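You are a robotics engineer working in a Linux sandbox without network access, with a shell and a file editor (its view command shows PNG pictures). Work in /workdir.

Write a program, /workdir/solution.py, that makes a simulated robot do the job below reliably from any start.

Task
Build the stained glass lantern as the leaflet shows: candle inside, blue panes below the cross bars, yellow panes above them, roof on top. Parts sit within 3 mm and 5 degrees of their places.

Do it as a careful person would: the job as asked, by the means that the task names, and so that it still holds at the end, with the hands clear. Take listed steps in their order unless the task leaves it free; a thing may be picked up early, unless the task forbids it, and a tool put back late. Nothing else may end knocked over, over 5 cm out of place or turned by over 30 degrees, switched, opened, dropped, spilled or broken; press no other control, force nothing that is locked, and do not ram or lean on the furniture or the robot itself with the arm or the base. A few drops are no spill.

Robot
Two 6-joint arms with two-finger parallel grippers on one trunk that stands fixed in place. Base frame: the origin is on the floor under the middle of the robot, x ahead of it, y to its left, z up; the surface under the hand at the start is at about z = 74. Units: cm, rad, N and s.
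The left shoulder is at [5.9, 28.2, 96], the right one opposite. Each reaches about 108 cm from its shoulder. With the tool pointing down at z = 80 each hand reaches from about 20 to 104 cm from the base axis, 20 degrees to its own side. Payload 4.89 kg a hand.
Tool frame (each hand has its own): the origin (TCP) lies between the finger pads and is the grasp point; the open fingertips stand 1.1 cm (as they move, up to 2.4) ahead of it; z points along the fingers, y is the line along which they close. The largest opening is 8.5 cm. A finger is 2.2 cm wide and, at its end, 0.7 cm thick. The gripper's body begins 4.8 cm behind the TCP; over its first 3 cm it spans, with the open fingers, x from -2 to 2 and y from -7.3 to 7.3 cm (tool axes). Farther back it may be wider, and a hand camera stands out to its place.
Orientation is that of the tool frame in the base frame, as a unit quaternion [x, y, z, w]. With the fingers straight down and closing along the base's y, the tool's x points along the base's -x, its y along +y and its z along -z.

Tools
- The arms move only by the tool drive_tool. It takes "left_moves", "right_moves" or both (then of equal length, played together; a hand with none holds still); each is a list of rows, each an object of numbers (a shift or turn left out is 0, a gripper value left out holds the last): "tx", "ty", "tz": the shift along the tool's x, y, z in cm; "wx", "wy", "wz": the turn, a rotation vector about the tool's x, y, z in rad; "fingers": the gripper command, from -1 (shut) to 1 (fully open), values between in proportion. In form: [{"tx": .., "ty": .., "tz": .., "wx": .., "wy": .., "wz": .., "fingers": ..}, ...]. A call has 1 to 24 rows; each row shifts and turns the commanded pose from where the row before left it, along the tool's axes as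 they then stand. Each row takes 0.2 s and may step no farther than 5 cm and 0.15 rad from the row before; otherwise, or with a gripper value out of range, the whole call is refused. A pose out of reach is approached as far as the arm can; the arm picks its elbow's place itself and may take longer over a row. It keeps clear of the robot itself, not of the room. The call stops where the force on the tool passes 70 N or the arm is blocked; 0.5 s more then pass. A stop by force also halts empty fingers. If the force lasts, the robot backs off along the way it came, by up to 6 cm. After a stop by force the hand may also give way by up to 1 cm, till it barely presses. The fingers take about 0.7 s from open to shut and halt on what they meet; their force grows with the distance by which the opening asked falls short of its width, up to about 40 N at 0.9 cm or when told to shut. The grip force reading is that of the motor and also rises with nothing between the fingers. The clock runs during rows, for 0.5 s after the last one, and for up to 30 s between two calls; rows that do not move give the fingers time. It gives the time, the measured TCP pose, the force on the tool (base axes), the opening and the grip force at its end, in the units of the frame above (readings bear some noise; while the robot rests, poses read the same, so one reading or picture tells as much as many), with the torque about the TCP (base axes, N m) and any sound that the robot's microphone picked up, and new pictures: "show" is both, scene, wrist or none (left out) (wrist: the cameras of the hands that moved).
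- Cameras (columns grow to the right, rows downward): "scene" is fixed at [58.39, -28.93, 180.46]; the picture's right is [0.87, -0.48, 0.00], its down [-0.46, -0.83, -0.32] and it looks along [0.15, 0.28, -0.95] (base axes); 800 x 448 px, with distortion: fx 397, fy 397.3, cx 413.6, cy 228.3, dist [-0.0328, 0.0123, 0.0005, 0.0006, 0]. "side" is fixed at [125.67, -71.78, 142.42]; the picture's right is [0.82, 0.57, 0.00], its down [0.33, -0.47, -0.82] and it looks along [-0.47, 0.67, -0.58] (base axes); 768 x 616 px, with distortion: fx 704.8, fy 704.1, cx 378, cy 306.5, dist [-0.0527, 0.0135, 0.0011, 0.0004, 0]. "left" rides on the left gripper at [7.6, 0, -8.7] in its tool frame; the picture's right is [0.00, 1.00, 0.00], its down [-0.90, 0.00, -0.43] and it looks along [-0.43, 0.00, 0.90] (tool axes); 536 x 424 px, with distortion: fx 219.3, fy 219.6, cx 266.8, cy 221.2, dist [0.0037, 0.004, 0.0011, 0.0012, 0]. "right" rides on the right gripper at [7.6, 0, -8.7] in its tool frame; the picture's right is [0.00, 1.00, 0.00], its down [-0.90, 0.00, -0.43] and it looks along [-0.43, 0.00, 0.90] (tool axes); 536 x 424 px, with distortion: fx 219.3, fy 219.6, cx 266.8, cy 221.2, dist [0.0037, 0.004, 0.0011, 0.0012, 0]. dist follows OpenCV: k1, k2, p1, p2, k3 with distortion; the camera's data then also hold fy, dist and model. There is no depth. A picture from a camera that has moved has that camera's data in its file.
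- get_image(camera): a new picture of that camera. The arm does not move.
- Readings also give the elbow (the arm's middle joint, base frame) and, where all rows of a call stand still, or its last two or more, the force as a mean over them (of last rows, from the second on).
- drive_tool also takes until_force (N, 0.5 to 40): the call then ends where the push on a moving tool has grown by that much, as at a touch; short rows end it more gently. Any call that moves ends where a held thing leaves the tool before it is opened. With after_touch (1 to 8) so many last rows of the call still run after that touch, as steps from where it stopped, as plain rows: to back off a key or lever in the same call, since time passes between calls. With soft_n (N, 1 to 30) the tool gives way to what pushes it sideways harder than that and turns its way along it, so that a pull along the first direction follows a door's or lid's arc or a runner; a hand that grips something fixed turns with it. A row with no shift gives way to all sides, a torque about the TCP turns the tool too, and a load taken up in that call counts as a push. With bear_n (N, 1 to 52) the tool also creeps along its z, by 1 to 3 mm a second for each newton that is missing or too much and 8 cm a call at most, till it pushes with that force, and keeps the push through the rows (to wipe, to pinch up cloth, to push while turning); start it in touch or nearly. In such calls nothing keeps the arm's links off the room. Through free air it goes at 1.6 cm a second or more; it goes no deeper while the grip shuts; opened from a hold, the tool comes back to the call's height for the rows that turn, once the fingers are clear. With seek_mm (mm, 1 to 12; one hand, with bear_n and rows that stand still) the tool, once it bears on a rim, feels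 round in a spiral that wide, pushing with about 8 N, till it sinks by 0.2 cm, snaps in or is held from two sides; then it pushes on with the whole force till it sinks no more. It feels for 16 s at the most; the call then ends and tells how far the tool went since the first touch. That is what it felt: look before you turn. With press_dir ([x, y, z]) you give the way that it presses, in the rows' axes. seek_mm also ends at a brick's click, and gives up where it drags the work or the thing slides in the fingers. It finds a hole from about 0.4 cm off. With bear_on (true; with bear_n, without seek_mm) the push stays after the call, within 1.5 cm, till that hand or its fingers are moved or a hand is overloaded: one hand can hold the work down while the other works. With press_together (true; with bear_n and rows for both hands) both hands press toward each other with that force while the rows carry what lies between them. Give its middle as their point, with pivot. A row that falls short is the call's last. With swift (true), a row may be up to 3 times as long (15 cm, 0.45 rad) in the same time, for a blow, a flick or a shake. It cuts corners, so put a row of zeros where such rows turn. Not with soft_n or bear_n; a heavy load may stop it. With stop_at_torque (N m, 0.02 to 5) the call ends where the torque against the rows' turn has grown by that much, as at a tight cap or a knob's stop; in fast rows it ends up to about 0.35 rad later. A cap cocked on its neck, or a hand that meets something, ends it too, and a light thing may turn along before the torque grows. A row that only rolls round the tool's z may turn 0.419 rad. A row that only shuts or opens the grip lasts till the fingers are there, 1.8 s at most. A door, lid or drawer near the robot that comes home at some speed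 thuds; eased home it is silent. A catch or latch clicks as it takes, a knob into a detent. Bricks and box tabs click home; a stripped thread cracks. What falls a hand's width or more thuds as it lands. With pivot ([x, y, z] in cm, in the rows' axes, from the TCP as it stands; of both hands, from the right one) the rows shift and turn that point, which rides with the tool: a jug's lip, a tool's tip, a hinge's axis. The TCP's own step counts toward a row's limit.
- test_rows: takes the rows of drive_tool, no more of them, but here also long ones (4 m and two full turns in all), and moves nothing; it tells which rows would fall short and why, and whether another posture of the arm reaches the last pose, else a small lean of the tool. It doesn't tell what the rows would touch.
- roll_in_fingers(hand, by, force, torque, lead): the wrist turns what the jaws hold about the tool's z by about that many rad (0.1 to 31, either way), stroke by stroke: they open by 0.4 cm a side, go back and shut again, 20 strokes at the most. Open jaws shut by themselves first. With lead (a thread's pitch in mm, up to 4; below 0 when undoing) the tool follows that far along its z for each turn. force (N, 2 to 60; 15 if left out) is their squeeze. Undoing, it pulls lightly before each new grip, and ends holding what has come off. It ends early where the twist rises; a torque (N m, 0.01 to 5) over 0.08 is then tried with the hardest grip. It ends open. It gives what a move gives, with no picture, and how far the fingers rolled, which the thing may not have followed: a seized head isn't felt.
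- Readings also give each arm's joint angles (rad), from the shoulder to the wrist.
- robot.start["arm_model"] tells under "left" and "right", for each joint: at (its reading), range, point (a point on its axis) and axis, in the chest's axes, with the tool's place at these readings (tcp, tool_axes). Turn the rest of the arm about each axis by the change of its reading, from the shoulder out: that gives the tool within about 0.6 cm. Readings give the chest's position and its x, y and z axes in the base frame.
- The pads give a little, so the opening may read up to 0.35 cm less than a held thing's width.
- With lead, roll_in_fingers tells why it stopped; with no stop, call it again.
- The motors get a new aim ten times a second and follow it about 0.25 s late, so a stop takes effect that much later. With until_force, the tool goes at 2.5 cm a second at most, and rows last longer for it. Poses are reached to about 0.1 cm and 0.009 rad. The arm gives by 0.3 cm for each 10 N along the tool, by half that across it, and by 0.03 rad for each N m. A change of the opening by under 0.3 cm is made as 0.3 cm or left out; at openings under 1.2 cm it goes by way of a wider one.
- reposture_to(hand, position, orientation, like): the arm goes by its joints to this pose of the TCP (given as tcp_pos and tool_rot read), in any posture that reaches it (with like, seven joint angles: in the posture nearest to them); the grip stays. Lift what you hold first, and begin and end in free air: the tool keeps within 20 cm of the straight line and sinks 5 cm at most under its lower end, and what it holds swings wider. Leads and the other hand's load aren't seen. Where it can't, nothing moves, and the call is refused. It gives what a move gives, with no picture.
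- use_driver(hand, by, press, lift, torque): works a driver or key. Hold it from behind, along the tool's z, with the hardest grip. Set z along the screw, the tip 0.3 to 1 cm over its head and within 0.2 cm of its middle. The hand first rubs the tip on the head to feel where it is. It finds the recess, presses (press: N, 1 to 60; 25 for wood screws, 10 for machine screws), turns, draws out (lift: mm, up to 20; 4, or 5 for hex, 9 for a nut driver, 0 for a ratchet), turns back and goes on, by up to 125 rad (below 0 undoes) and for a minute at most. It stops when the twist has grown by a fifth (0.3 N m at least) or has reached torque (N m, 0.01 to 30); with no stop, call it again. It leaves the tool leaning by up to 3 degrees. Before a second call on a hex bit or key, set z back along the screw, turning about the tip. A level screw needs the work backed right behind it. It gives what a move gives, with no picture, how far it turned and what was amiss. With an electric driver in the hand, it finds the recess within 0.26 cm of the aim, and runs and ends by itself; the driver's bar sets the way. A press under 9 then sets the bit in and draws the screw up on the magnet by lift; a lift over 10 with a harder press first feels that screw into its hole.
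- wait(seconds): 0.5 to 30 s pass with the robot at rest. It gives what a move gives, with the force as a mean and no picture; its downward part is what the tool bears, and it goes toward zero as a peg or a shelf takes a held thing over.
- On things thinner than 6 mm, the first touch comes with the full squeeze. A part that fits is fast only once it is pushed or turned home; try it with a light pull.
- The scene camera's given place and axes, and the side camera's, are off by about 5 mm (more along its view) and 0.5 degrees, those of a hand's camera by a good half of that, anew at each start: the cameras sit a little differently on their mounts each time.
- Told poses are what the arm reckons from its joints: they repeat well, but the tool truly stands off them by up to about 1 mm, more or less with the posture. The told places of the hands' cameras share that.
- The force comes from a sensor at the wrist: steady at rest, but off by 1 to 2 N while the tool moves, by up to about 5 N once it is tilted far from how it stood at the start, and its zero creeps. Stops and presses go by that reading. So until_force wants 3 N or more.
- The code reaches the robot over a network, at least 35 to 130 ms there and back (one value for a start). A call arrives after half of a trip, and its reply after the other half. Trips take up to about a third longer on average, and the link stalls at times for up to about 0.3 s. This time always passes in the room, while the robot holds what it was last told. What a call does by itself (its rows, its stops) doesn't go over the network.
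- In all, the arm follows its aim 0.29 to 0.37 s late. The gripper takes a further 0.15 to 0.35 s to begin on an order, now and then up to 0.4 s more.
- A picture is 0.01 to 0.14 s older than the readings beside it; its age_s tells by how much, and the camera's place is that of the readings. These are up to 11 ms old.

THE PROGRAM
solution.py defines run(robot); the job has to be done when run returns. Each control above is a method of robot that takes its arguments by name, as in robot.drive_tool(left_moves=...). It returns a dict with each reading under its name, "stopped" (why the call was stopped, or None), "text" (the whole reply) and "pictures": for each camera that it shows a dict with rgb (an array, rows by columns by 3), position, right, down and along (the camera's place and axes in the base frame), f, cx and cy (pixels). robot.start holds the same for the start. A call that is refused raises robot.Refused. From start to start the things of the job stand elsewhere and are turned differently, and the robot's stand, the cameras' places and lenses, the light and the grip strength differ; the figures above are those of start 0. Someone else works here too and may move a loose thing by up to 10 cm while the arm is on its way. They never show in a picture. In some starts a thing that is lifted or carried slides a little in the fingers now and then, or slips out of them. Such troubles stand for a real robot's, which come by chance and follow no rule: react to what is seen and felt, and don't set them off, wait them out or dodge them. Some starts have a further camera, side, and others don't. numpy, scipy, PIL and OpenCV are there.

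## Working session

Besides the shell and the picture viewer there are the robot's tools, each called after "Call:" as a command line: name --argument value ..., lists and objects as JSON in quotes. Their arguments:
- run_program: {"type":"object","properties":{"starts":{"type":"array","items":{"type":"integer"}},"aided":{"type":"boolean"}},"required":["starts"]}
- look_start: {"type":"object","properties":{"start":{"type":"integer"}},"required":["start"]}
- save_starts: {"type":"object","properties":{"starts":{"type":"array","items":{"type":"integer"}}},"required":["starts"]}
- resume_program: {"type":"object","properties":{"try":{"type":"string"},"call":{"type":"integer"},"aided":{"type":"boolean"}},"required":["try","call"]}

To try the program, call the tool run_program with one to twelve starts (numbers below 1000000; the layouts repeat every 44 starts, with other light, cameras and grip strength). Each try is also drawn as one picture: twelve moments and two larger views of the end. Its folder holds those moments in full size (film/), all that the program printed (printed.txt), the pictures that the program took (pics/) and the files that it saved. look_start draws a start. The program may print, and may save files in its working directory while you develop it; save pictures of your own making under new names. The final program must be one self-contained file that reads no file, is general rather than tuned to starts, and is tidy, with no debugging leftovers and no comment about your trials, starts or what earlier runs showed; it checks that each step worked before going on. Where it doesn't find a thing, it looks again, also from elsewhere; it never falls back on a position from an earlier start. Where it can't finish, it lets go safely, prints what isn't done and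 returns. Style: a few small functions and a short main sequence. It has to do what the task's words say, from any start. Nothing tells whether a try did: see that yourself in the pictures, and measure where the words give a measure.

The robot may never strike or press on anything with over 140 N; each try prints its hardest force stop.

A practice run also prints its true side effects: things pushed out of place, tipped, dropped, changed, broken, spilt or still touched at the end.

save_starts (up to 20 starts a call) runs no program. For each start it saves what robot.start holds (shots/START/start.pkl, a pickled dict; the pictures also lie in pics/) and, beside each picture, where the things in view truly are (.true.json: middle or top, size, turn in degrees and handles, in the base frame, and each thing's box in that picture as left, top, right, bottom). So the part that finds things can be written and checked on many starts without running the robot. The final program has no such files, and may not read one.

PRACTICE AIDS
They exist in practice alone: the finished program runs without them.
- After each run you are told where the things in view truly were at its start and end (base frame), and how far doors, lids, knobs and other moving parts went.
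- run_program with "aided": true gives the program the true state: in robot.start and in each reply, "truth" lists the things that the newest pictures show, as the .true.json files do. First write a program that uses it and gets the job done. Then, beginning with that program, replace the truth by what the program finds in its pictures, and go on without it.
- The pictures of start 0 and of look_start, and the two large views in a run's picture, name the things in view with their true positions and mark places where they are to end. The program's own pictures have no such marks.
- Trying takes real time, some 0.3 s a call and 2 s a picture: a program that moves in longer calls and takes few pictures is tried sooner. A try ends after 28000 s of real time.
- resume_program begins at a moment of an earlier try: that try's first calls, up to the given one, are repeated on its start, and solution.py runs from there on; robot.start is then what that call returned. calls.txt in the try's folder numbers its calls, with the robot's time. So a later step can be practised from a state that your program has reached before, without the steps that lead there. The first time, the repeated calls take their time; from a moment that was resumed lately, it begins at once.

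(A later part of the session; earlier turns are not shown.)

```bash
cd /workdir/dev; cat p0_head.py p1_shapes.py p3_arm.py
```

```text
"""Builds the stained glass lantern.

Every part has a small solid model. The models are found in the hand cameras' pictures, and the
same models serve to plan grips and free paths. The right hand does the assembly; the left hand
brings what lies out of its reach and watches each fit from the side. Units: cm, rad, N.
"""
from collections import namedtuple
from contextlib import contextmanager, suppress
from functools import cached_property, lru_cache
from itertools import islice, product, takewhile

import cv2
import numpy as np
from numpy.linalg import inv, norm
from scipy.ndimage import map_coordinates
from scipy.sparse.csgraph import dijkstra
from scipy.spatial.transform import Rotation

TABLE = 74.0
QUARTER = np.pi / 2
GREY, DARK, WHITE, BRASS, COPPER, BLUE, YELLOW, PLY, STEEL = range(9)
BLUER = {GREY: 1, DARK: 1, WHITE: 1, BRASS: -1, COPPER: -1, BLUE: 1, YELLOW: -1, PLY: 1}  # than the wood around


class Setback(Exception):
    """A step did not work out; it may be tried again."""


class Lost(Setback):
    """Something is not where it was; the table has to be looked over anew."""


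# ---------------------------------------------------------------- poses and solids

def pose(place=(0, 0, 0), turn=(0, 0, 0)):
    """A pose from a place and a rotation vector, or an array of them."""
    T = np.zeros((*np.shape(turn)[:-1], 4, 4))
    T[..., :3, :3], T[..., :3, 3], T[..., 3, 3] = Rotation.from_rotvec(turn).as_matrix(), place, 1
    return T


def flat(x=0, y=0, z=0, yaw=0):
    """An upright pose, or an array of them."""
    x, y, z, yaw = np.broadcast_arrays(x, y, z, yaw)
    c, s, zero = np.cos(yaw), np.sin(yaw), 0.0 * x
    return np.stack([c, -s, zero, x, s, c, zero, y, zero, zero, zero + 1, z, zero, zero, zero, zero + 1], -1).reshape(*x.shape, 4, 4)


def around(T, pivot, shifts, turns):
    """The pose shifted over a level grid and turned about an upright through the pivot."""
    x, y, yaw = (a.ravel() for a in np.meshgrid(shifts, shifts, turns))
    return flat(x + pivot[0], y + pivot[1], 0, yaw) @ flat(-pivot[0], -pivot[1]) @ T


def carry(T, points):
    return points @ T[:3, :3].T + T[:3, 3]


def turn_of(T):
    return Rotation.from_matrix(T[:3, :3]).as_rotvec()


def unit(v):
    return v / np.maximum(norm(v, axis=-1, keepdims=True), 1e-9)


def box(hx, hy, z0, z1, x=0, y=0, top=None, **looks):
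    """A box between two heights; top = (hx, hy, x, y) gives it another upper face."""
    corners = np.array([[1, -1], [1, 1], [-1, 1], [-1, -1]])
    tx, ty, *middle = top or (hx, hy, x, y)
    return dict(low=np.c_[corners * (hx, hy) + (x, y), [z0] * 4],
                high=np.c_[corners * (tx, ty) + middle, [z1] * 4], **looks)


def drum(radius, z0, z1, sides=24, top=None, **looks):
    a = np.arange(sides) * 2 * np.pi / sides
    circle = np.c_[np.cos(a), np.sin(a)]
    return dict(low=np.c_[radius * circle, [z0] * sides], high=np.c_[(top or radius) * circle, [z1] * sides], **looks)


class Shape:
    """Convex solids, with points along their edges and on their faces.

    A solid's "edges" names those that show well in pictures (low, high, side), "colour" its
    colour class; a "hollow" one is a recess, of which only the rim counts.
    """

    def __init__(self, *solids, step=0.4):
        planes, edges, spots = [], [], []
        for solid in solids:
            low, high, shown = solid["low"], solid["high"], solid.get("edges", "low high side")
            sides = unit(np.cross(np.roll(low, -1, 0) - low, high - low))
            up, round_ = np.array([0, 0, 1.0]), len(low) > 4
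            if not solid.get("hollow"):
                normals = np.vstack([sides, up, -up])
                planes.append(np.c_[normals, (normals * np.vstack([low, high[0], low[0]])).sum(1)])
            for i, side in enumerate(sides):
                j = (i + 1) % len(low)
                for name, a, b, one, other in (("low", low[i], low[j], side, -up),
                                               ("high", high[i], high[j], 0.01 * side - up if solid.get("hollow") else side, up),
                                               ("side", low[i], high[i], side, sides[i - 1])):
                    count = max(1 + (len(low) == 4), round(norm(b - a) / step))
                    outline = solid.get("outline", False) or (round_ and name == "side")
                    along = unit(b - a) * (-1 if np.cross(one, other) @ (b - a) < 0 else 1)
                    edges += [[*(a + (b - a) * (k + 0.5) / count), *along, *one, *other, name in shown, outline,
                               BLUER.get(solid.get("colour"), 0)] for k in range(count)]
                if "colour" in solid and i % max(1, len(low) // 8) == 0:
                    for u, v in product((0.2, 0.5, 0.8)[round_:3 - round_], (0.25, 0.7)):
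                        foot, head = low[i] + u * (low[j] - low[i]), high[i] + u * (high[j] - high[i])
                        spots.append([*(foot + v * (head - foot)), *side, solid["colour"]])
                    for face, normal in ((high, up), (low, -up)):
                        spots.append([*(0.7 * face[i] + 0.3 * face.mean(0)), *normal, solid["colour"]])
        self.planes, self.starts = np.vstack(planes), np.cumsum([0] + [len(p) for p in planes[:-1]])
        self.corners = [np.vstack([s["low"], s["high"]]) for s in solids if not s.get("hollow")]
        edges = np.array(edges)
        self.points = np.vstack([edges[:, :3], *self.corners])
        self.edges = edges[(edges[:, 12] > 0) & (self.distance(edges[:, :3]) > -0.03)]
        spots = np.array(spots).reshape(-1, 7)
        self.spots = spots[self.distance(spots[:, :3] + 0.05 * spots[:, 3:6]) > 0]
        self.middle = (self.points.min(0) + self.points.max(0)) / 2
        self.half = np.ptp(self.points, axis=0) / 2
        self.radius = norm(self.half)
        self.levers = np.sqrt(self.radius ** 2 - self.half ** 2).clip(2)

    def middles(self, poses):
        return poses[:, :3] @ np.r_[self.middle, 1]

    def marks(self, poses):
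        """Numbers that tell poses apart: the middle, the extent and the up axis."""
        return np.c_[self.middles(poses), abs(poses[:, :3, :3]) @ self.half, poses[:, :3, 2]]

    def distance(self, points):
        """How far the points lie outside the shape, at least."""
        beyond = points @ self.planes[:, :3].T - self.planes[:, 3]
        return np.maximum.reduceat(beyond, self.starts, axis=1).min(1)

    def hides(self, eye, points, swell):
        """Which lines of sight from the eye to the points pass through the swollen shape."""
        room = self.planes[:, 3] + swell - self.planes[:, :3] @ eye
        rate = (points - eye) @ self.planes[:, :3].T + 1e-12
        enter = np.maximum.reduceat(np.where(rate < 0, room / rate, 0), self.starts, axis=1)
        leave = np.minimum.reduceat(np.where(rate > 0, room / rate, 1), self.starts, axis=1)
        return ((enter < leave) & (leave * norm(points - eye, axis=1)[:, None] > 2)).any(1)

    def facing(self, edges, eyes):
        """Which edge points each eye can see, and which way round those on the outline run."""
        one, other = (eyes @ edges[:, k:k + 3].T > (edges[:, :3] * edges[:, k:k + 3]).sum(1) for k in (6, 9))
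        return np.where(edges[:, 13] > 0, one ^ other, one | other), one.astype(np.float32) - other


class Thing:
    def __init__(self, name, shape, T):
        self.name, self.shape, self.T = name, shape, T

    @property
    def middle(self):
        return carry(self.T, self.shape.middle)

    @property
    def bottom(self):
        return (self.shape.points @ self.T[2, :3]).min() + self.T[2, 3]

    @property
    def top(self):
        return (self.shape.points @ self.T[2, :3]).max() + self.T[2, 3]

    def gap(self, other, within=2.0):
        """The clearance between two things, counted up to `within`."""
        least = within
        if norm(self.middle - other.middle) < self.shape.radius + other.shape.radius + within:
            for a, b in ((self, other), (other, self)):
                points = carry(inv(b.T) @ a.T, a.shape.points)
                points = points[(abs(points - b.shape.middle) < b.shape.half + within).all(1)]
                least = b.shape.distance(points).min(initial=least)
        return least


# ---------------------------------------------------------------- the parts and the gripper

CORNERS = [(3.8, 3.8), (-3.8, 3.8), (-3.8, -3.8), (3.8, -3.8)]
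SIDES = [(3.8, 0, QUARTER), (0, 3.8, 0), (-3.8, 0, QUARTER), (0, -3.8, 0)]
FLOOR = 0.6
PANE_SLOTS = list(product((-7.8, -2.6, 2.6, 7.8), (0, 9.2)))
POST_SLOTS = list(product((-6, 1), (-10.8, -4)))

FOOT = Shape(box(5.8, 5.8, 0, 0.7, edges="high", colour=DARK),
             *[box(1.13, 1.13, 0.7, 3.0, x, y, edges="side") for x, y in CORNERS],
             *[box(half, half, 2, z, x, y, edges="high", hollow=True) for x, y in CORNERS for half, z in ((1.13, 3.2), (0.71, 3.05))],
             *[box(*((0.8, 2.67) if x else (2.67, 0.8)), 0.7, 3.14, x, y, edges="high") for x, y, _ in SIDES],
             drum(2.54, 0.7, 3.2, 32, edges="high"), drum(2.06, 2, 3.2, 32, edges="high", hollow=True))
SLEEVE = Shape(drum(2.0, 0, 2.8, colour=BRASS), drum(1.74, 2, 2.8, edges="high", hollow=True))
CANDLE = Shape(drum(1.69, 0, 4.6, colour=WHITE), drum(0.4, 4.6, 5.2, 8, edges=""), drum(0.4, 5.2, 6.4, 8, 0.05, edges="side"))
POST = Shape(box(0.7, 0.7, 0, 15, colour=STEEL),
             *[box(*half, 0, 15, edges="side") for half in ((0.701, 0.24), (0.24, 0.701))])
BAR = Shape(box(2.9, 0.45, 0, 1.0, colour=GREY), *[box(0.29, 0.15, 0, 1.0, x, outline=True) for x in (-3.16, 3.16)], step=0.3)
PANES = {colour: Shape(box(3.45, 0.15, 0, 5.4, outline=True, colour=colour)) for colour in (BLUE, YELLOW)}
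ROOF = Shape(box(4.9, 4.9, 0, 1.15, edges=""), box(5.42, 5.42, 1.15, 4.0, top=(0.9, 0.9, 0, 0), edges="low side", colour=COPPER),
             drum(1.1, 4.0, 6.6, edges="high"))
TRAY = Shape(box(10.1, 13.6, 0, FLOOR, edges=""), box(10.1, 13.6, 0, 0.75, edges="high", colour=PLY, hollow=True),
             *[box(0.2, 14, 0, 0.95, x, 0, edges="") for x in (-10.3, 10.3)],
             *[box(10.1, 0.2, 0, 0.95, 0, y, edges="") for y in (-13.8, 13.8)], step=0.6)
PLATE, TOWER = Shape(box(5.8, 5.8, 0, 0.8)), Shape(box(4.6, 4.6, 0, 16))
PANE_HOLDER = Shape(box(3.85, 0.5, 0, 1.4, edges="high side"))
POST_HOLDER = Shape(box(1.19, 1.19, 0, 2.05, edges="high side"), box(0.77, 0.77, 1, 2.05, edges="high", hollow=True))


def tips(opening):
    """How far the fingertips stand ahead of the TCP."""
    return np.interp(opening, [0, 1.5, 3, 4.5, 6, 7.3, 8.5], [2.4, 2.4, 2.33, 2.17, 1.9, 1.55, 1.1])


@lru_cache(None)
def gripper(opening):
    end, solids = tips(opening), []
    for side in (-1, 1):
        pad = side * opening / 2
        solids += [box(1.1, 0.35, end - 0.7, end, 0, pad + side * 0.35),
                   box(1.1, 0.68, end - 3.75, end - 0.7, 0, pad + side * 0.68),
                   box(1.5, 1.55, end - 4.4, end - 3.4, 0, pad + side * 1.55, top=(1.45, 0.7, 0, pad + side * 0.7)),
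                   box(2.0, 3.3, -7.0, end - 4.4, 0, side * (3.2 + opening / 10), top=(2.0, 1.6, 0, pad + side * 1.6))]
    return Shape(*solids, box(2.0, 6.5, -9, -7), box(2.0, 4.0, -7, -4.8), drum(3.8, -18, -8.5, 8), drum(5.4, -30, -18, 8),
                 box(1.4, 1.7, -12.7, -8.7, -3.9), box(3.2, 1.7, -13, -8.4, 6.9), step=0.8)


# ---------------------------------------------------------------- moving

DOWN = np.diag([-1.0, 1, -1, 1])
CAMERA = np.array([7.6, 0, -8.7])
OPEN = 8.5
MARGIN = 1.3


def pointing(x=0, y=0, z=0, yaw=0, lean=0):
    """A tool pose that points down and leans about its closing line."""
    return flat(x, y, z, yaw) @ DOWN @ pose(turn=(0, lean, 0))


def raised(T, height):
    return flat(z=height) @ T


def backed(T, height):
    """The tool pose so much higher, by the steepest way that keeps a thing between the open fingers."""
    return pose(height * ((0, 0, 1) - T[2, 1] * T[:3, 1]) / (1 - T[2, 1] ** 2)) @ T


def split(T):
    """A tool pose as place, swing away from straight down, and twist about the upright."""
    swing = unit(np.cross((0, 0, -1), T[:3, 2])) * np.arccos(np.clip(-T[2, 2], -1, 1))
    upright = pose(turn=-swing) @ T @ DOWN
    return np.r_[T[:3, 3], swing[:2], np.arctan2(upright[1, 0], upright[0, 0])]


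def joined(rows):
    """The tool poses that split into these rows."""
    poses = flat(*rows[:, :3].T, rows[:, 5]) @ DOWN
    poses[:, :3, :3] = Rotation.from_rotvec(rows[:, [3, 4, 4]] * (1, 1, 0)).as_matrix() @ poses[:, :3, :3]
    return list(poses)


def between(start, end, step, turn=0.13):
    """Evenly spaced tool poses after start, up to end."""
    a, b = split(start), split(end)
    count = int(max(norm((b - a)[:3]) / step, norm((b - a)[3:]) / turn)) + 1
    return joined(a + (b - a) * np.arange(1, count + 1)[:, None] / count)


class Arm:
    def __init__(self, robot, side, things):
        self.robot, self.side, self.things = robot, side, things
        model = robot.start["arm_model"][side]
        self.base = np.add(robot.start["chest position"], model["point"][0])
        self.offset = 13.3 if side == "right" else -13.3
        self.other = self.held = self.hold = None
        self.mount, self.calibrated, self.wood = np.eye(4), False, None
        self.read(robot.start)
        self.aim = self.T

    def read(self, reply):
        self.T = pose(reply[self.side + "_tcp_pos"], Rotation.from_quat(reply[self.side + "_tool_rot"]).as_rotvec())
        self.opening, self.force = reply[self.side + "_width"], np.array(reply[self.side + "_wrist_force"])
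        if self.held:
            self.held.T = self.T @ self.hold

    def hand(self, T=None, opening=None):
        opening = self.opening if opening is None else opening
        return Thing("hand", gripper(round(min(max(opening, 0), OPEN), 1)), self.T if T is None else T)

    def look(self):
        picture = self.robot.get_image(camera=self.side)["pictures"][self.side]
        view = View(picture, self, [self.hand(), self.other.hand()])
        DBG.view(view, picture)  #D
        return view

    def joints(self, T):
        """The reach left over at this tool pose (below 0: none), and the places of the wrist's joints."""
        wrist = T[:3, 3] - 24.2 * T[:3, 2]
        x, y, _ = wrist - self.base
        heading = np.arctan2(y, x) - np.arcsin(self.offset / max(np.hypot(x, y), 14))
        across = np.array([-np.sin(heading), np.cos(heading), 0])
        link = np.cross(T[:3, 2], across)
        elbow_side = wrist - 10 * unit(link)
        forearm = elbow_side - self.offset * across
        awkward = norm(link) < 0.4 or T[:3, 0] @ unit(link) > 0.95 or abs(split(T)[5]) > 2.6
        return -1 if awkward else 81.3 - norm(forearm - self.base), np.array([wrist, elbow_side, forearm])

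    def room(self, T, opening=None, without=(), loaded=False):
        """The clearance of the arm at this tool pose, counted up to 2 cm; below 0 if out of reach."""
        spare, joints = self.joints(T)
        if spare < 0:
            return -9
        movers = [self.hand(T, opening)]
        if loaded and self.held:
            movers.append(Thing("load", self.held.shape, T @ self.hold))
        least = min(2, joints[:, 2].min() - TABLE - 8, *[mover.bottom - TABLE for mover in movers])
        if self.other not in without:
            other = self.other.hand()
            least = min(least, movers[0].gap(other, 4.5) - 2.5, movers[-1].gap(other),
                        norm(joints[:, None] - self.other.joints(self.other.T)[1], axis=2).min() - 14)
        for thing in self.things:
            if thing is not self.held and thing not in without and least > -0.5:
                least = min(least, *[m.gap(thing) for m in movers])
                if thing.shape.half[2] > 4:
                    least = min(least, thing.shape.distance(carry(inv(thing.T), joints)).min() - 6.5)
        return least

    def fits(self, T, opening, rise, without=(), least=0.08):
        """Whether the hand can come down to this pose from `rise` above it."""
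        heights = np.r_[0, np.linspace(rise, 0, int(rise / 2.5) + 1, endpoint=False)]
        return (T[2, 2] < -0.55 and self.joints(backed(T, rise))[0] > 10 * least
                and all(self.room(backed(T, h), opening, without) > least + 0.02 * h for h in heights))

    def drive(self, poses, **options):
        """Leads the tool through the poses; tells whether it got to the last one without a stop."""
        for first in range(0, len(poses), 24):
            line = [self.aim, *poses[first:first + 24]]
            steps = [inv(a) @ b for a, b in zip(line, line[1:])]
            rows = [dict(zip(("tx", "ty", "tz", "wx", "wy", "wz"), map(float, (*s[:3, 3], *turn_of(s))))) for s in steps]
            reply = self.robot.drive_tool(**{self.side + "_moves": rows}, **options)
            self.read(reply)
            self.aim = line[-1]
            DBG.drive(self, reply, options)  #D
            if reply["stopped"] or "out of reach" in reply["text"]:
                self.aim = self.T
                return False
        return True

    def move(self, goal, step=4.8):
        self.follow(between(self.aim, goal, step))

    def follow(self, poses):
        self.drive(poses)
        self.check_hold()
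        if norm(self.T[:3, 3] - poses[-1][:3, 3]) > 1:
            raise Setback(f"the {self.side} hand was stopped on its way")

    def check_hold(self):
        if self.held and self.opening < self.width - min(0.5, 0.6 * self.width):
            part, self.held = self.held, None
            self.things.remove(part)
            raise Lost(f"the {part.name} slipped out of the {self.side} hand")

    def lower(self, legs, force=4):
        """Goes down along (pose, step) legs until something is touched; gives the height left to go."""
        poses = [self.aim]
        for goal, step in legs:
            poses += between(poses[-1], goal, step)
        aimed = poses[-1]
        if not self.drive(poses[1:], until_force=force):
            self.aim = backed(aimed, self.T[2, 3] - aimed[2, 3])
        self.check_hold()
        return self.T[2, 3] - aimed[2, 3]

    def settle(self, goal, point, within):
        """Comes down on the pose so that a point of the tool frame stands as exactly as the arm allows."""
        for _ in range(4):
            self.aim = self.T
            self.follow(between(self.aim, raised(goal, 0.4), 1.5) + between(raised(goal, 0.4), goal, 0.25))
            miss = carry(self.T, point) - carry(goal, point)
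            if norm(miss[:2]) < within:
                break
        DBG.note("   settle miss", miss, _)  #D

    def grip(self, opening):
        self.read(self.robot.drive_tool(**{self.side + "_moves": [{"fingers": 2 * opening / OPEN - 1}]}))
        DBG.note("   grip", self.side, opening, "->", self.opening, "F", self.force)  #D

    def travel(self, goal, opening=None):
        """Goes to the pose by a free way; an empty hand then has the opening asked for."""
        change = 0 if self.held or opening is None else opening - self.opening
        if change < -0.3:
            self.grip(opening)
        for T in self.route(goal):
            self.move(T, 3.5 if self.held else 4.8)
        if change > 0.3:
            self.grip(opening)

    def route(self, goal):
        """The corners of a short free way, picked from poses straight above both ends and scattered between them."""
        ends = [(T, min(MARGIN, self.room(T, loaded=True)) - 0.2) for T in (self.aim, goal)]

        def free(T):
            wanted = min(MARGIN, *[least + 0.12 * norm((T - end)[:3, 3]) for end, least in ends])
            return self.room(T, loaded=True) > max(wanted, -0.4)

        def passable(a, b):
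            poses = between(a, b, 1.3, 0.12)
            return all(map(free, poses[3::4] + poses[1::4] + poses[::2]))

        if passable(self.aim, goal):
            return [goal]
        first, last = ([end, *takewhile(lambda T: self.room(T, loaded=True) > least, between(end, raised(end, 24), 2))] for end, least in ends)
        a, b, random = split(self.aim), split(goal), np.random.default_rng(0)
        scattered = a + (b - a) * random.uniform(-0.3, 1.3, (240, 1)).clip(0, 1) + random.normal((-3, 0, 5, 0, 0, 0), (8, 8, 6, 0.1, 0.1, 0.3), (240, 6))
        nodes = first + last + list(filter(free, joined(scattered)))
        places = np.array([split(T) for T in nodes]) * (1, 1, 1.3, 12, 12, 6)
        cost, sure = norm(places[:, None] - places, axis=2) + 5, np.zeros((len(nodes),) * 2, bool)
        end = len(first)
        sure[:end, :end] = sure[end:end + len(last), end:end + len(last)] = True
        for _ in range(2500):
            following, way = dijkstra(cost, indices=end, return_predecessors=True)[1], [0]
            while following[way[-1]] >= 0:
                way.append(following[way[-1]])
            for i, j in zip(way, way[1:]):
                if not sure[i, j] and not passable(nodes[i], nodes[j]):
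                    cost[i, j] = cost[j, i] = 0
                    break
                sure[i, j] = sure[j, i] = True
            else:
                if way[-1] == end:
                    return [nodes[i] for i in way[1:]]
                break
        raise Setback(f"the {self.side} hand finds no free way")
```

```bash
cd /workdir/dev; cat p2_vision.py; cat mock3.py; cat build.py; ls
```

```text
# ---------------------------------------------------------------- seeing

def ramp(value, none, full):
    return np.clip((value - none) / (full - none), 0, 1)


def slopes_of(image):
    return [cv2.Sobel(image, cv2.CV_32F, *order) / 8 for order in ((1, 0), (0, 1))]


class View:
    """One picture of a hand camera, freed of distortion, with the camera's pose."""

    def __init__(self, picture, arm, hands):
        self.arm, self.hands = arm, hands
        axes = Rotation.from_matrix(np.transpose([picture[k] for k in ("right", "down", "along")]))
        self.told = pose(picture["position"], axes.as_rotvec())
        self.T = self.told @ arm.mount
        self.focal = np.array([picture["f"], picture.get("fy", picture["f"])])
        self.centre = np.array([picture["cx"], picture["cy"]]) - 0.5
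        K = np.diag([*self.focal, 1.0])
        K[:2, 2] = self.centre
        self.size = np.array(picture["rgb"].shape[1::-1])
        maps = cv2.initUndistortRectifyMap(K, np.array(picture.get("dist", [0.0] * 5)), None, K, tuple(self.size), cv2.CV_32FC1)
        self.rgb = cv2.remap(picture["rgb"].astype(np.float32), *maps, cv2.INTER_CUBIC, borderMode=cv2.BORDER_REPLICATE).clip(0, 255)

    def pixels(self, points):
        local = (points - self.T[:3, 3]) @ self.T[:3, :3]
        return local[..., :2] / np.maximum(local[..., 2:], 0.5) * self.focal + self.centre

    def within(self, pixels, border=4):
        return ((pixels > border) & (pixels < self.size - 1 - border)).all(-1)

    @cached_property
    def smooth(self):
        return cv2.GaussianBlur(np.sqrt(self.rgb + 10), (0, 0), 0.6)

    @cached_property
    def lines(self):
        """At each pixel: how surely an edge passes (a vector at twice its angle), and where it gets bluer."""
        gx, gy = slopes_of(self.smooth)
        xx, yy, xy = (cv2.GaussianBlur((a * b).sum(2), (0, 0), 0.7) for a, b in ((gx, gx), (gy, gy), (gx, gy)))
        bluer = np.dstack(slopes_of(cv2.GaussianBlur(self.tints[..., 1], (0, 0), 0.8)))
        crest = (xx + yy) / (cv2.dilate(xx + yy, np.ones((3, 3))) + 1e-6)
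        return np.dstack([np.dstack([xx - yy, 2 * xy]) * (crest ** 2 / (xx + yy + 0.06))[..., None],
                          bluer / np.sqrt((bluer ** 2).sum(2, keepdims=True) + 0.0002)])

    @cached_property
    def tints(self):
        """Redness, blueness and brightness at each pixel."""
        red, green, blue = cv2.split(np.log(cv2.GaussianBlur(self.rgb, (0, 0), 1) + 8))
        return np.dstack([red - green, blue - green, green])

    def table_tint(self):
        points = np.array(list(product(np.arange(68, 104.0), np.arange(-56, 28.0), [TABLE])))
        u, v = self.pixels(points).T.astype(int).clip(0, self.size[:, None] - 1)
        return np.median(self.tints[v, u][self.uncovered([])[v, u] > 0], axis=0)

    @cached_property
    def colours(self):
        """How well each pixel suits each colour class, judged against the table's wood."""
        red, blue, light = cv2.split(self.tints - np.float32([*self.arm.wood, 0]))
        off_wood = np.hypot(red, blue)[:self.size[1] * 2 // 3]
        light = light - np.median(light[:len(off_wood)][off_wood < max(0.06, np.percentile(off_wood, 5))])
        rust = red + blue / 2
        return np.dstack([ramp(blue - 0.3 * light.clip(0, 0.3), -0.05, 0.15) * ramp(blue, 0.45, 0.35),
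                          ramp(light, 0, -0.5) * ramp(blue, -0.15, 0.1) * ramp(blue, 0.45, 0.35),
                          ramp(light, -0.3, 0.45) * ramp(blue, 0.03, 0.2),
                          ramp(blue, -0.2, -0.45) * ramp(light, 0.2, -0.2) * ramp(rust, 0.12, 0),
                          ramp(rust, 0.06, 0.18) * ramp(blue, 0.2, 0.05),
                          ramp(blue, 0.3, 0.5),
                          ramp(blue, -0.15, -0.35) * ramp(light, -0.7, -0.3) * ramp(rust, 0.05, -0.05),
                          ramp(blue, 0.03, 0.1) * ramp(light, -0.3, 0.1) * ramp(blue, 0.45, 0.35),
                          ramp(blue, -0.25, 0.2) * ramp(blue, 0.45, 0.35)])

    def uncovered(self, things):
        """1 where neither a hand nor one of the things fills the picture."""
        mask = np.zeros(self.size[::-1], np.float32)
        mask[3:-3, 3:-3] = 1
        for thing in [*things, *self.hands]:
            for corners in thing.shape.corners[thing.name in ("tray", "surroundings"):]:
                points = carry(thing.T, corners)
                if ((points - self.T[:3, 3]) @ self.T[:3, 2]).min() > 1:
                    outline = cv2.convexHull(self.pixels(points).round().astype(np.int32))
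                    cv2.polylines(cv2.fillConvexPoly(mask, outline, 0), [outline], True, 0, 3)
        return mask

    def edges_of(self, thing, things):
        """The thing's edge points in plain sight and their directions, in the base frame."""
        eye, shape = self.T[:3, 3], thing.shape
        edges = shape.edges[shape.facing(shape.edges, carry(inv(thing.T), eye))[0]]
        points = carry(thing.T, edges[:, :3])
        seen = self.within(self.pixels(points), 7)
        others = [other for other in {thing, *things, *self.hands} if other.name != "surroundings"] * int(seen.any())
        sight = thing.middle - eye
        for other in others:
            aside = other.middle - eye
            aside -= sight * min(max(aside @ sight / (sight @ sight), 0), 1)
            if seen.any() and norm(aside) < other.shape.radius + shape.radius:
                swell = 0.15 if other in self.hands else -0.03
                back = inv(other.T)
                seen[seen] = ~other.shape.hides(carry(back, eye), carry(back, points[seen]), swell)
        return points[seen], edges[seen, 3:6] @ thing.T[:3, :3].T

    def match(self, points, directions, radius):
        """Looks across each edge point for the picture's edge: offsets, weights and slopes."""
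        at = self.pixels(points)
        along = unit(self.pixels(points + 0.01 * directions) - at)
        across = along[:, ::-1] * (1, -1)
        steps = np.arange(-radius - 0.75, radius + 0.8, 0.25)
        grid = at[:, None, None] + steps[:, None, None] * across[:, None, None] + [[-1], [0], [1]] * along[:, None, None]
        profile = np.stack([map_coordinates(self.smooth[..., c], [grid[..., 1], grid[..., 0]], order=1, mode="nearest")
                            for c in range(3)], -1).mean(2)
        rise = norm(profile[:, 4:] - profile[:, :-4], axis=2)
        before, here, after, steps = rise[:, :-2], rise[:, 1:-1], rise[:, 2:], steps[3:-3]
        crests = np.where((here >= before) & (here >= after), here, 0)
        best = np.arange(len(at)), np.argmax(crests * np.exp(-0.5 * (steps / radius) ** 2), 1)
        bend = np.minimum(before[best] - 2 * here[best] + after[best], -1e-6)
        offsets = steps[best[1]] + 0.125 * np.clip((before[best] - after[best]) / bend, -1, 1)
        slopes = np.stack([((self.pixels(points + 0.01 * axis) - at) * across).sum(1) for axis in np.eye(3)], 1) / 0.01
        return offsets, np.clip(crests[best] / 0.5 - 0.2, 0, 1), slopes

    def bears_out(self, points, directions):
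        """How well the picture shows an edge at each point, and one that runs in that direction."""
        offsets, weights, _ = self.match(points, directions, 1.5)
        at = self.pixels(points)
        u, v = unit(self.pixels(points + 0.01 * directions) - at).T
        cosine, sine = (map_coordinates(self.lines[..., k], at.T[::-1], order=1) for k in (0, 1))
        return (weights * np.exp(-2 * offsets ** 2) + cosine * (v * v - u * u) - sine * 2 * u * v) / 2


class Play:
    """Room for things or cameras to move as one, with its spread along and about a frame's axes."""

    def __init__(self, members, spread, frame=None):
        self.members, self.spread, self.frame, self.moved = members, np.array(spread) + 1e-5, frame, np.zeros(6)

    def frame_of(self, member):
        return member.T if self.frame is None else self.frame


def fit(fitted, views, plays, things, radii=(3, 2, 1.5, 1.5)):
    """Moves the plays' members until the fitted things' edges lie on those in the pictures."""
    spread = np.concatenate([play.spread for play in plays])
    for radius in radii:
        rows, offsets, weights = [np.zeros((0, len(spread)))], [[]], [[]]
        for view, thing in product(views, fitted):
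            points, directions = view.edges_of(thing, things)
            offset, weight, slopes = view.match(points, directions, radius)
            row = np.zeros((len(points), len(plays), 6))
            for (k, play), (member, sign) in product(enumerate(plays), ((thing, 1), (view, -1))):
                if member in play.members:
                    F = play.frame_of(member)
                    row[:, k] += sign * np.hstack([slopes @ F[:3, :3], np.cross(points - F[:3, 3], slopes) @ F[:3, :3]])
            rows.append(row.reshape(len(points), len(spread)))
            offsets.append(offset)
            weights.append(weight)
        J, offsets, weights = np.vstack(rows), np.concatenate(offsets), np.concatenate(weights)
        moved, step = np.concatenate([play.moved for play in plays]), np.zeros(len(spread))
        for scale in (radius, radius / 2, radius / 3, radius / 3):
            JW = J.T * (weights / (1 + ((offsets - J @ step) / scale) ** 2))
            step = np.linalg.solve(JW @ J + np.diag(spread ** -2), JW @ offsets - moved / spread ** 2)
        for play, change in zip(plays, step.reshape(-1, 6)):
            play.moved = play.moved + change
            for member in play.members:
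                F = play.frame_of(member)
                member.T = F @ pose(change[:3], change[3:]) @ inv(F) @ member.T


def support(shown, views, things):
    """The share of the things' visible edges that the pictures bear out."""
    shares = np.hstack([view.bears_out(*view.edges_of(thing, things)) for view, thing in product(views, shown)])
    return shares.sum() / (len(shares) + 5)


def best_fit(group, changes, spread, frame, shown, views, things, doubt=0.04):
    """Fits things or a camera from where they are and, with some doubt, from changed places; keeps the best, and gives its support."""
    before, results = [member.T for member in group], []
    for change in [np.eye(4), *changes]:
        for member, T in zip(group, before):
            member.T = change @ T
        fit(shown, views, [Play(group, spread, frame)], things, (2, 1.5, 1.5))
        results.append((support(shown, views, things) - doubt * bool(results), [member.T for member in group]))
    DBG.note("    best_fit", np.array([r[0] for r in results]))  #D
    score, poses = max(results, key=lambda result: result[0])
    for member, T in zip(group, poses):
        member.T = T
    return score


def peaks(rating, places, count, apart):
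    """Which entries rate best, of those whose places lie apart."""
    best = []
    while len(best) < count and rating.max() > -1:
        best.append(rating.argmax())
        rating = np.where(norm(places - places[best[-1]], axis=1) < apart, -1, rating)
    return best


class Search:
    """Rates poses of a shape by the edges and colours that the known things leave unexplained."""

    def __init__(self, views, things):
        self.views, self.maps = views, {}
        self.masks = [view.uncovered(things) for view in views]

    def line_maps(self, blur):
        if blur not in self.maps:
            self.maps[blur] = [cv2.GaussianBlur(view.lines * mask[..., None], (0, 0), blur)
                               for view, mask in zip(self.views, self.masks)]
        return self.maps[blur]

    def rate(self, shape, poses, blur=0.5, edges=120):
        edges, spots = shape.edges[::1 + len(shape.edges) // edges], shape.spots[::1 + len(shape.spots) // 150]
        classes, sums = spots[:, 6].astype(int), np.zeros((6, len(poses)))
        for view, mask, lines in zip(self.views, self.masks, self.line_maps(blur)):
            chosen = np.flatnonzero(view.within(view.pixels(shape.middles(poses)), 0))
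            for part in np.array_split(chosen, 1 + len(chosen) // 1500):
                M = np.float32(inv(view.T) @ poses[part])[:, :3]
                eyes = -np.einsum("kji,kj->ki", M[..., :3], M[..., 3])
                (x, y, z), at = self.project(view, M, edges)
                dx, dy, dz = np.moveaxis(M[..., :3] @ np.float32(edges[:, 3:6].T), 1, 0)
                nx, ny = y * dz - z * dy, z * dx - x * dz
                length = np.sqrt(nx * nx + ny * ny) + 1e-6
                nx, ny, line = nx / length, ny / length, lines[at]
                seen, side = shape.facing(edges, eyes)
                weight, side, counted = seen * length / (z * z + 100), side * edges[:, 14], 0.85 * mask[at] + 0.15
                _, at = self.project(view, M, spots)
                shown = mask[at] * (unit(eyes - shape.middle) @ spots[:, 3:6].T).clip(0)
                sums[:, part] += [term.sum(1) for term in (
                    weight * (line[..., 0] * (nx * nx - ny * ny) + line[..., 1] * 2 * nx * ny), weight * counted,
                    weight * -side * (line[..., 2] * nx + line[..., 3] * ny), weight * abs(side) * counted,
                    shown * view.colours[(*at, classes)], shown)]
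        edge, outline, colour = sums[0::2] / (sums[1::2] + [[0.05], [0.05], [0.5]])
        return np.sqrt(edge.clip(0) * (outline if edges[:, 14].any() else edge).clip(0)) * (0.3 + 0.7 * colour)

    @staticmethod
    def project(view, M, rows):
        x, y, z = np.moveaxis(M[..., :3] @ np.float32(rows[:, :3].T) + M[..., 3:], 1, 0)
        z = z.clip(1)
        return (x, y, z), tuple((c / z * float(view.focal[k]) + float(view.centre[k] + 0.5)).astype(np.int32).clip(0, view.size[k] - 1)
                                for k, c in ((1, y), (0, x)))

    def best(self, shape, poses, step, tries=3):
        """The best separate matches near the given poses, which lie a step apart: [(rating, pose)]."""
        rating, middles, found = self.rate(shape, poses, 2.5 * step, 60), shape.middles(poses), []
        while len(found) < tries and rating.max(initial=0) > 0:
            T = poses[rating.argmax()]
            rating[rating.argmax()] = 0
            for fine, blur in ((step, 2.5 * step), (step / 2, 1.2), (step / 4, 0.8)):
                shifts = fine * np.arange(-2, 3)
                near = around(T, carry(T, shape.middle), shifts, shifts / shape.radius / 1.5)
                scores = self.rate(shape, near, blur)
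                T = near[scores.argmax()]
            rating[(abs(carry(inv(T), middles) - shape.middle) < 1.4 * shape.half + step).all(1)] = 0
            found.append((scores.max(), T))
        return sorted(found, key=lambda match: -match[0])

    def tinted(self, colour, points):
        """How well the pictures suit a colour class at the points."""
        total, count = np.zeros(len(points)), 0.3
        for view, mask in zip(self.views, self.masks):
            u, v = view.pixels(points).T.astype(int).clip(0, view.size[:, None] - 1)
            total, count = total + mask[v, u] * cv2.blur(view.colours[..., colour], (3, 3))[v, u], count + mask[v, u]
        return total / count


"""random falls on the stored worlds, then the mock plans the recovery"""
from mock import *
def fall(b,name,rnd):
    sh=KINDS[name].shape
    src=[t for t in b.things if t.name==name and t not in b.lantern]; src=src[rnd.integers(len(src))]
    for g in b.racks:
        if src in g: g.remove(src)
    b.things.remove(src)
    rolls={'sleeve':(QUARTER,QUARTER,QUARTER,np.pi),'roof':(0,2.15),'cross bar':(0,QUARTER)}.get(name,(QUARTER,))
    for _ in range(3000):
        p=src.middle+(b.foot.middle-src.middle)*rnd.uniform(0,1)+rnd.normal(0,4.5,3)
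        T=flat(*p[:2],0,rnd.uniform(0,6.3))@pose(turn=(rolls[rnd.integers(len(rolls))],0,0))@flat(yaw=rnd.uniform(0,6.3)*(KINDS[name].turn==0))@pose(-sh.middle)
        t=Thing(name,sh,T); t.T=raised(T,b.floor(*p[:2])-t.bottom)
        if all(t.gap(o)>-.02 for o in b.things): b.things.append(t); return t
def one(st,name,seed):
    m=Mock(); m.Refused=KeyboardInterrupt; b=Bench(m); world(b,st); b.sure=True; rnd=np.random.default_rng(seed); log=[]
    def note(*a):
        if a[0] in('install',' restage',' hand over',' nudge'): log.append(a[0].strip()[:4]+':'+''.join(str(x)[0] for x in a if isinstance(x,str) and x in('left','right')))
        if a[0]==' nudge': b.moved=a[-1]
    DBG.note=lambda *a:0; G.update(locate=lambda *a,**k:True,foot_views=lambda *a:None); Arm.look=lambda s:None
    fetch_foot(b); seats=[s for x in LEAFLET for s in x]; i=next(i for i,s in enumerate(seats) if s.name==name)
    for s in seats[:i]:
        t=b.loose(s.name)[0]; t.T=b.foot.T@s.T
        for g in b.racks:
            if t in g: g.remove(t)
        b.lantern.append(t)
    part=fall(b,name,rnd); at=part.middle-b.foot.middle; tilt=np.degrees(np.arccos(part.T[2,2].clip(-1,1)))
    for t in b.loose(name):
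        if t is not part: t.name='other'
    DBG.note=note; t0=time.process_time(); r=''
    for _ in range(3):
        try:
            b.park(b.left); fetch(b,seats[i]); r='ok'; assert landing(b,seats[i],present_grip(b.right),gaps=(.08,-.15)) is not None,'landing'; break
        except (Setback,AssertionError) as e:
            r='SETBACK %s'%e+' @'+' '.join(f.name for f in traceback.extract_tb(e.__traceback__)[2:])
            if part not in b.things and hasattr(b,'moved'): part.T=flat(*b.moved)@part.T; b.things.append(part); del b.moved
            else: break
    print(st,seed,name,at[:2].round(),'t%.0f'%tilt,r,*log,'cpu %.0f'%(time.process_time()-t0),flush=True); return b
if __name__=='__main__':
    for seed in eval(sys.argv[2]): one(seed%40,sys.argv[1].replace('_',' '),seed)
import glob,sys,re
src=''.join(open(f).read() for f in sorted(glob.glob('/workdir/dev/p[0-9]_*.py')))
mode=sys.argv[1] if len(sys.argv)>1 else 'dbg'
if mode=='final':
    src=''.join(l for l in src.splitlines(True) if not l.rstrip().endswith('#D')).rstrip()+'\n'
else:
    src+='\n'+open('/workdir/dev/dbg.py').read()
    if mode!='dbg': src+='\n'+open('/workdir/dev/'+mode).read()
    src+='''
_run=run
def run(robot):
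    try: _run(DBG.wrap(robot))
    except Exception: DBG.note(traceback.format_exc()); print(traceback.format_exc()[-90:])
    DBG.note('END')
'''
open('/workdir/solution.py','w').write(src); compile(src,'s','exec'); print(len(src.splitlines()),'lines')
build.py
d2.py
dbg.py
dims.py
e1.py
e2.py
e3.py
e4.py
e5.py
e5_body.py
e6.py
e7.py
ed.py
fv.py
g1.py
g2.py
g3.py
g4.py
h0.py
h1.py
h2.py
h3.py
h4.py
keys.py
lib0.py
m1.py
m2.py
m3.py
m4.py
m5.py
m6.py
meas.py
mkw.py
mock.py
mock2.py
mock3.py
mountR0.npy
ms.py
off.py
p0_head.py
p1_shapes.py
p2_vision.py
p3_arm.py
p4_task.py
p5_build.py
rl.py
rl2.py
rm.py
rs.py
sh.py
sv.py
t1.py
t2.py
t3.py
t4.py
t5.py
t6.py
t7.py
t8.py
v1.py
v10.py
v2.py
v3.py
v4.py
v5.py
v6.py
v7.py
v8.py
v9.py
vs.py
vv.py
w1.py
worlds
z1.py
z2.py
```

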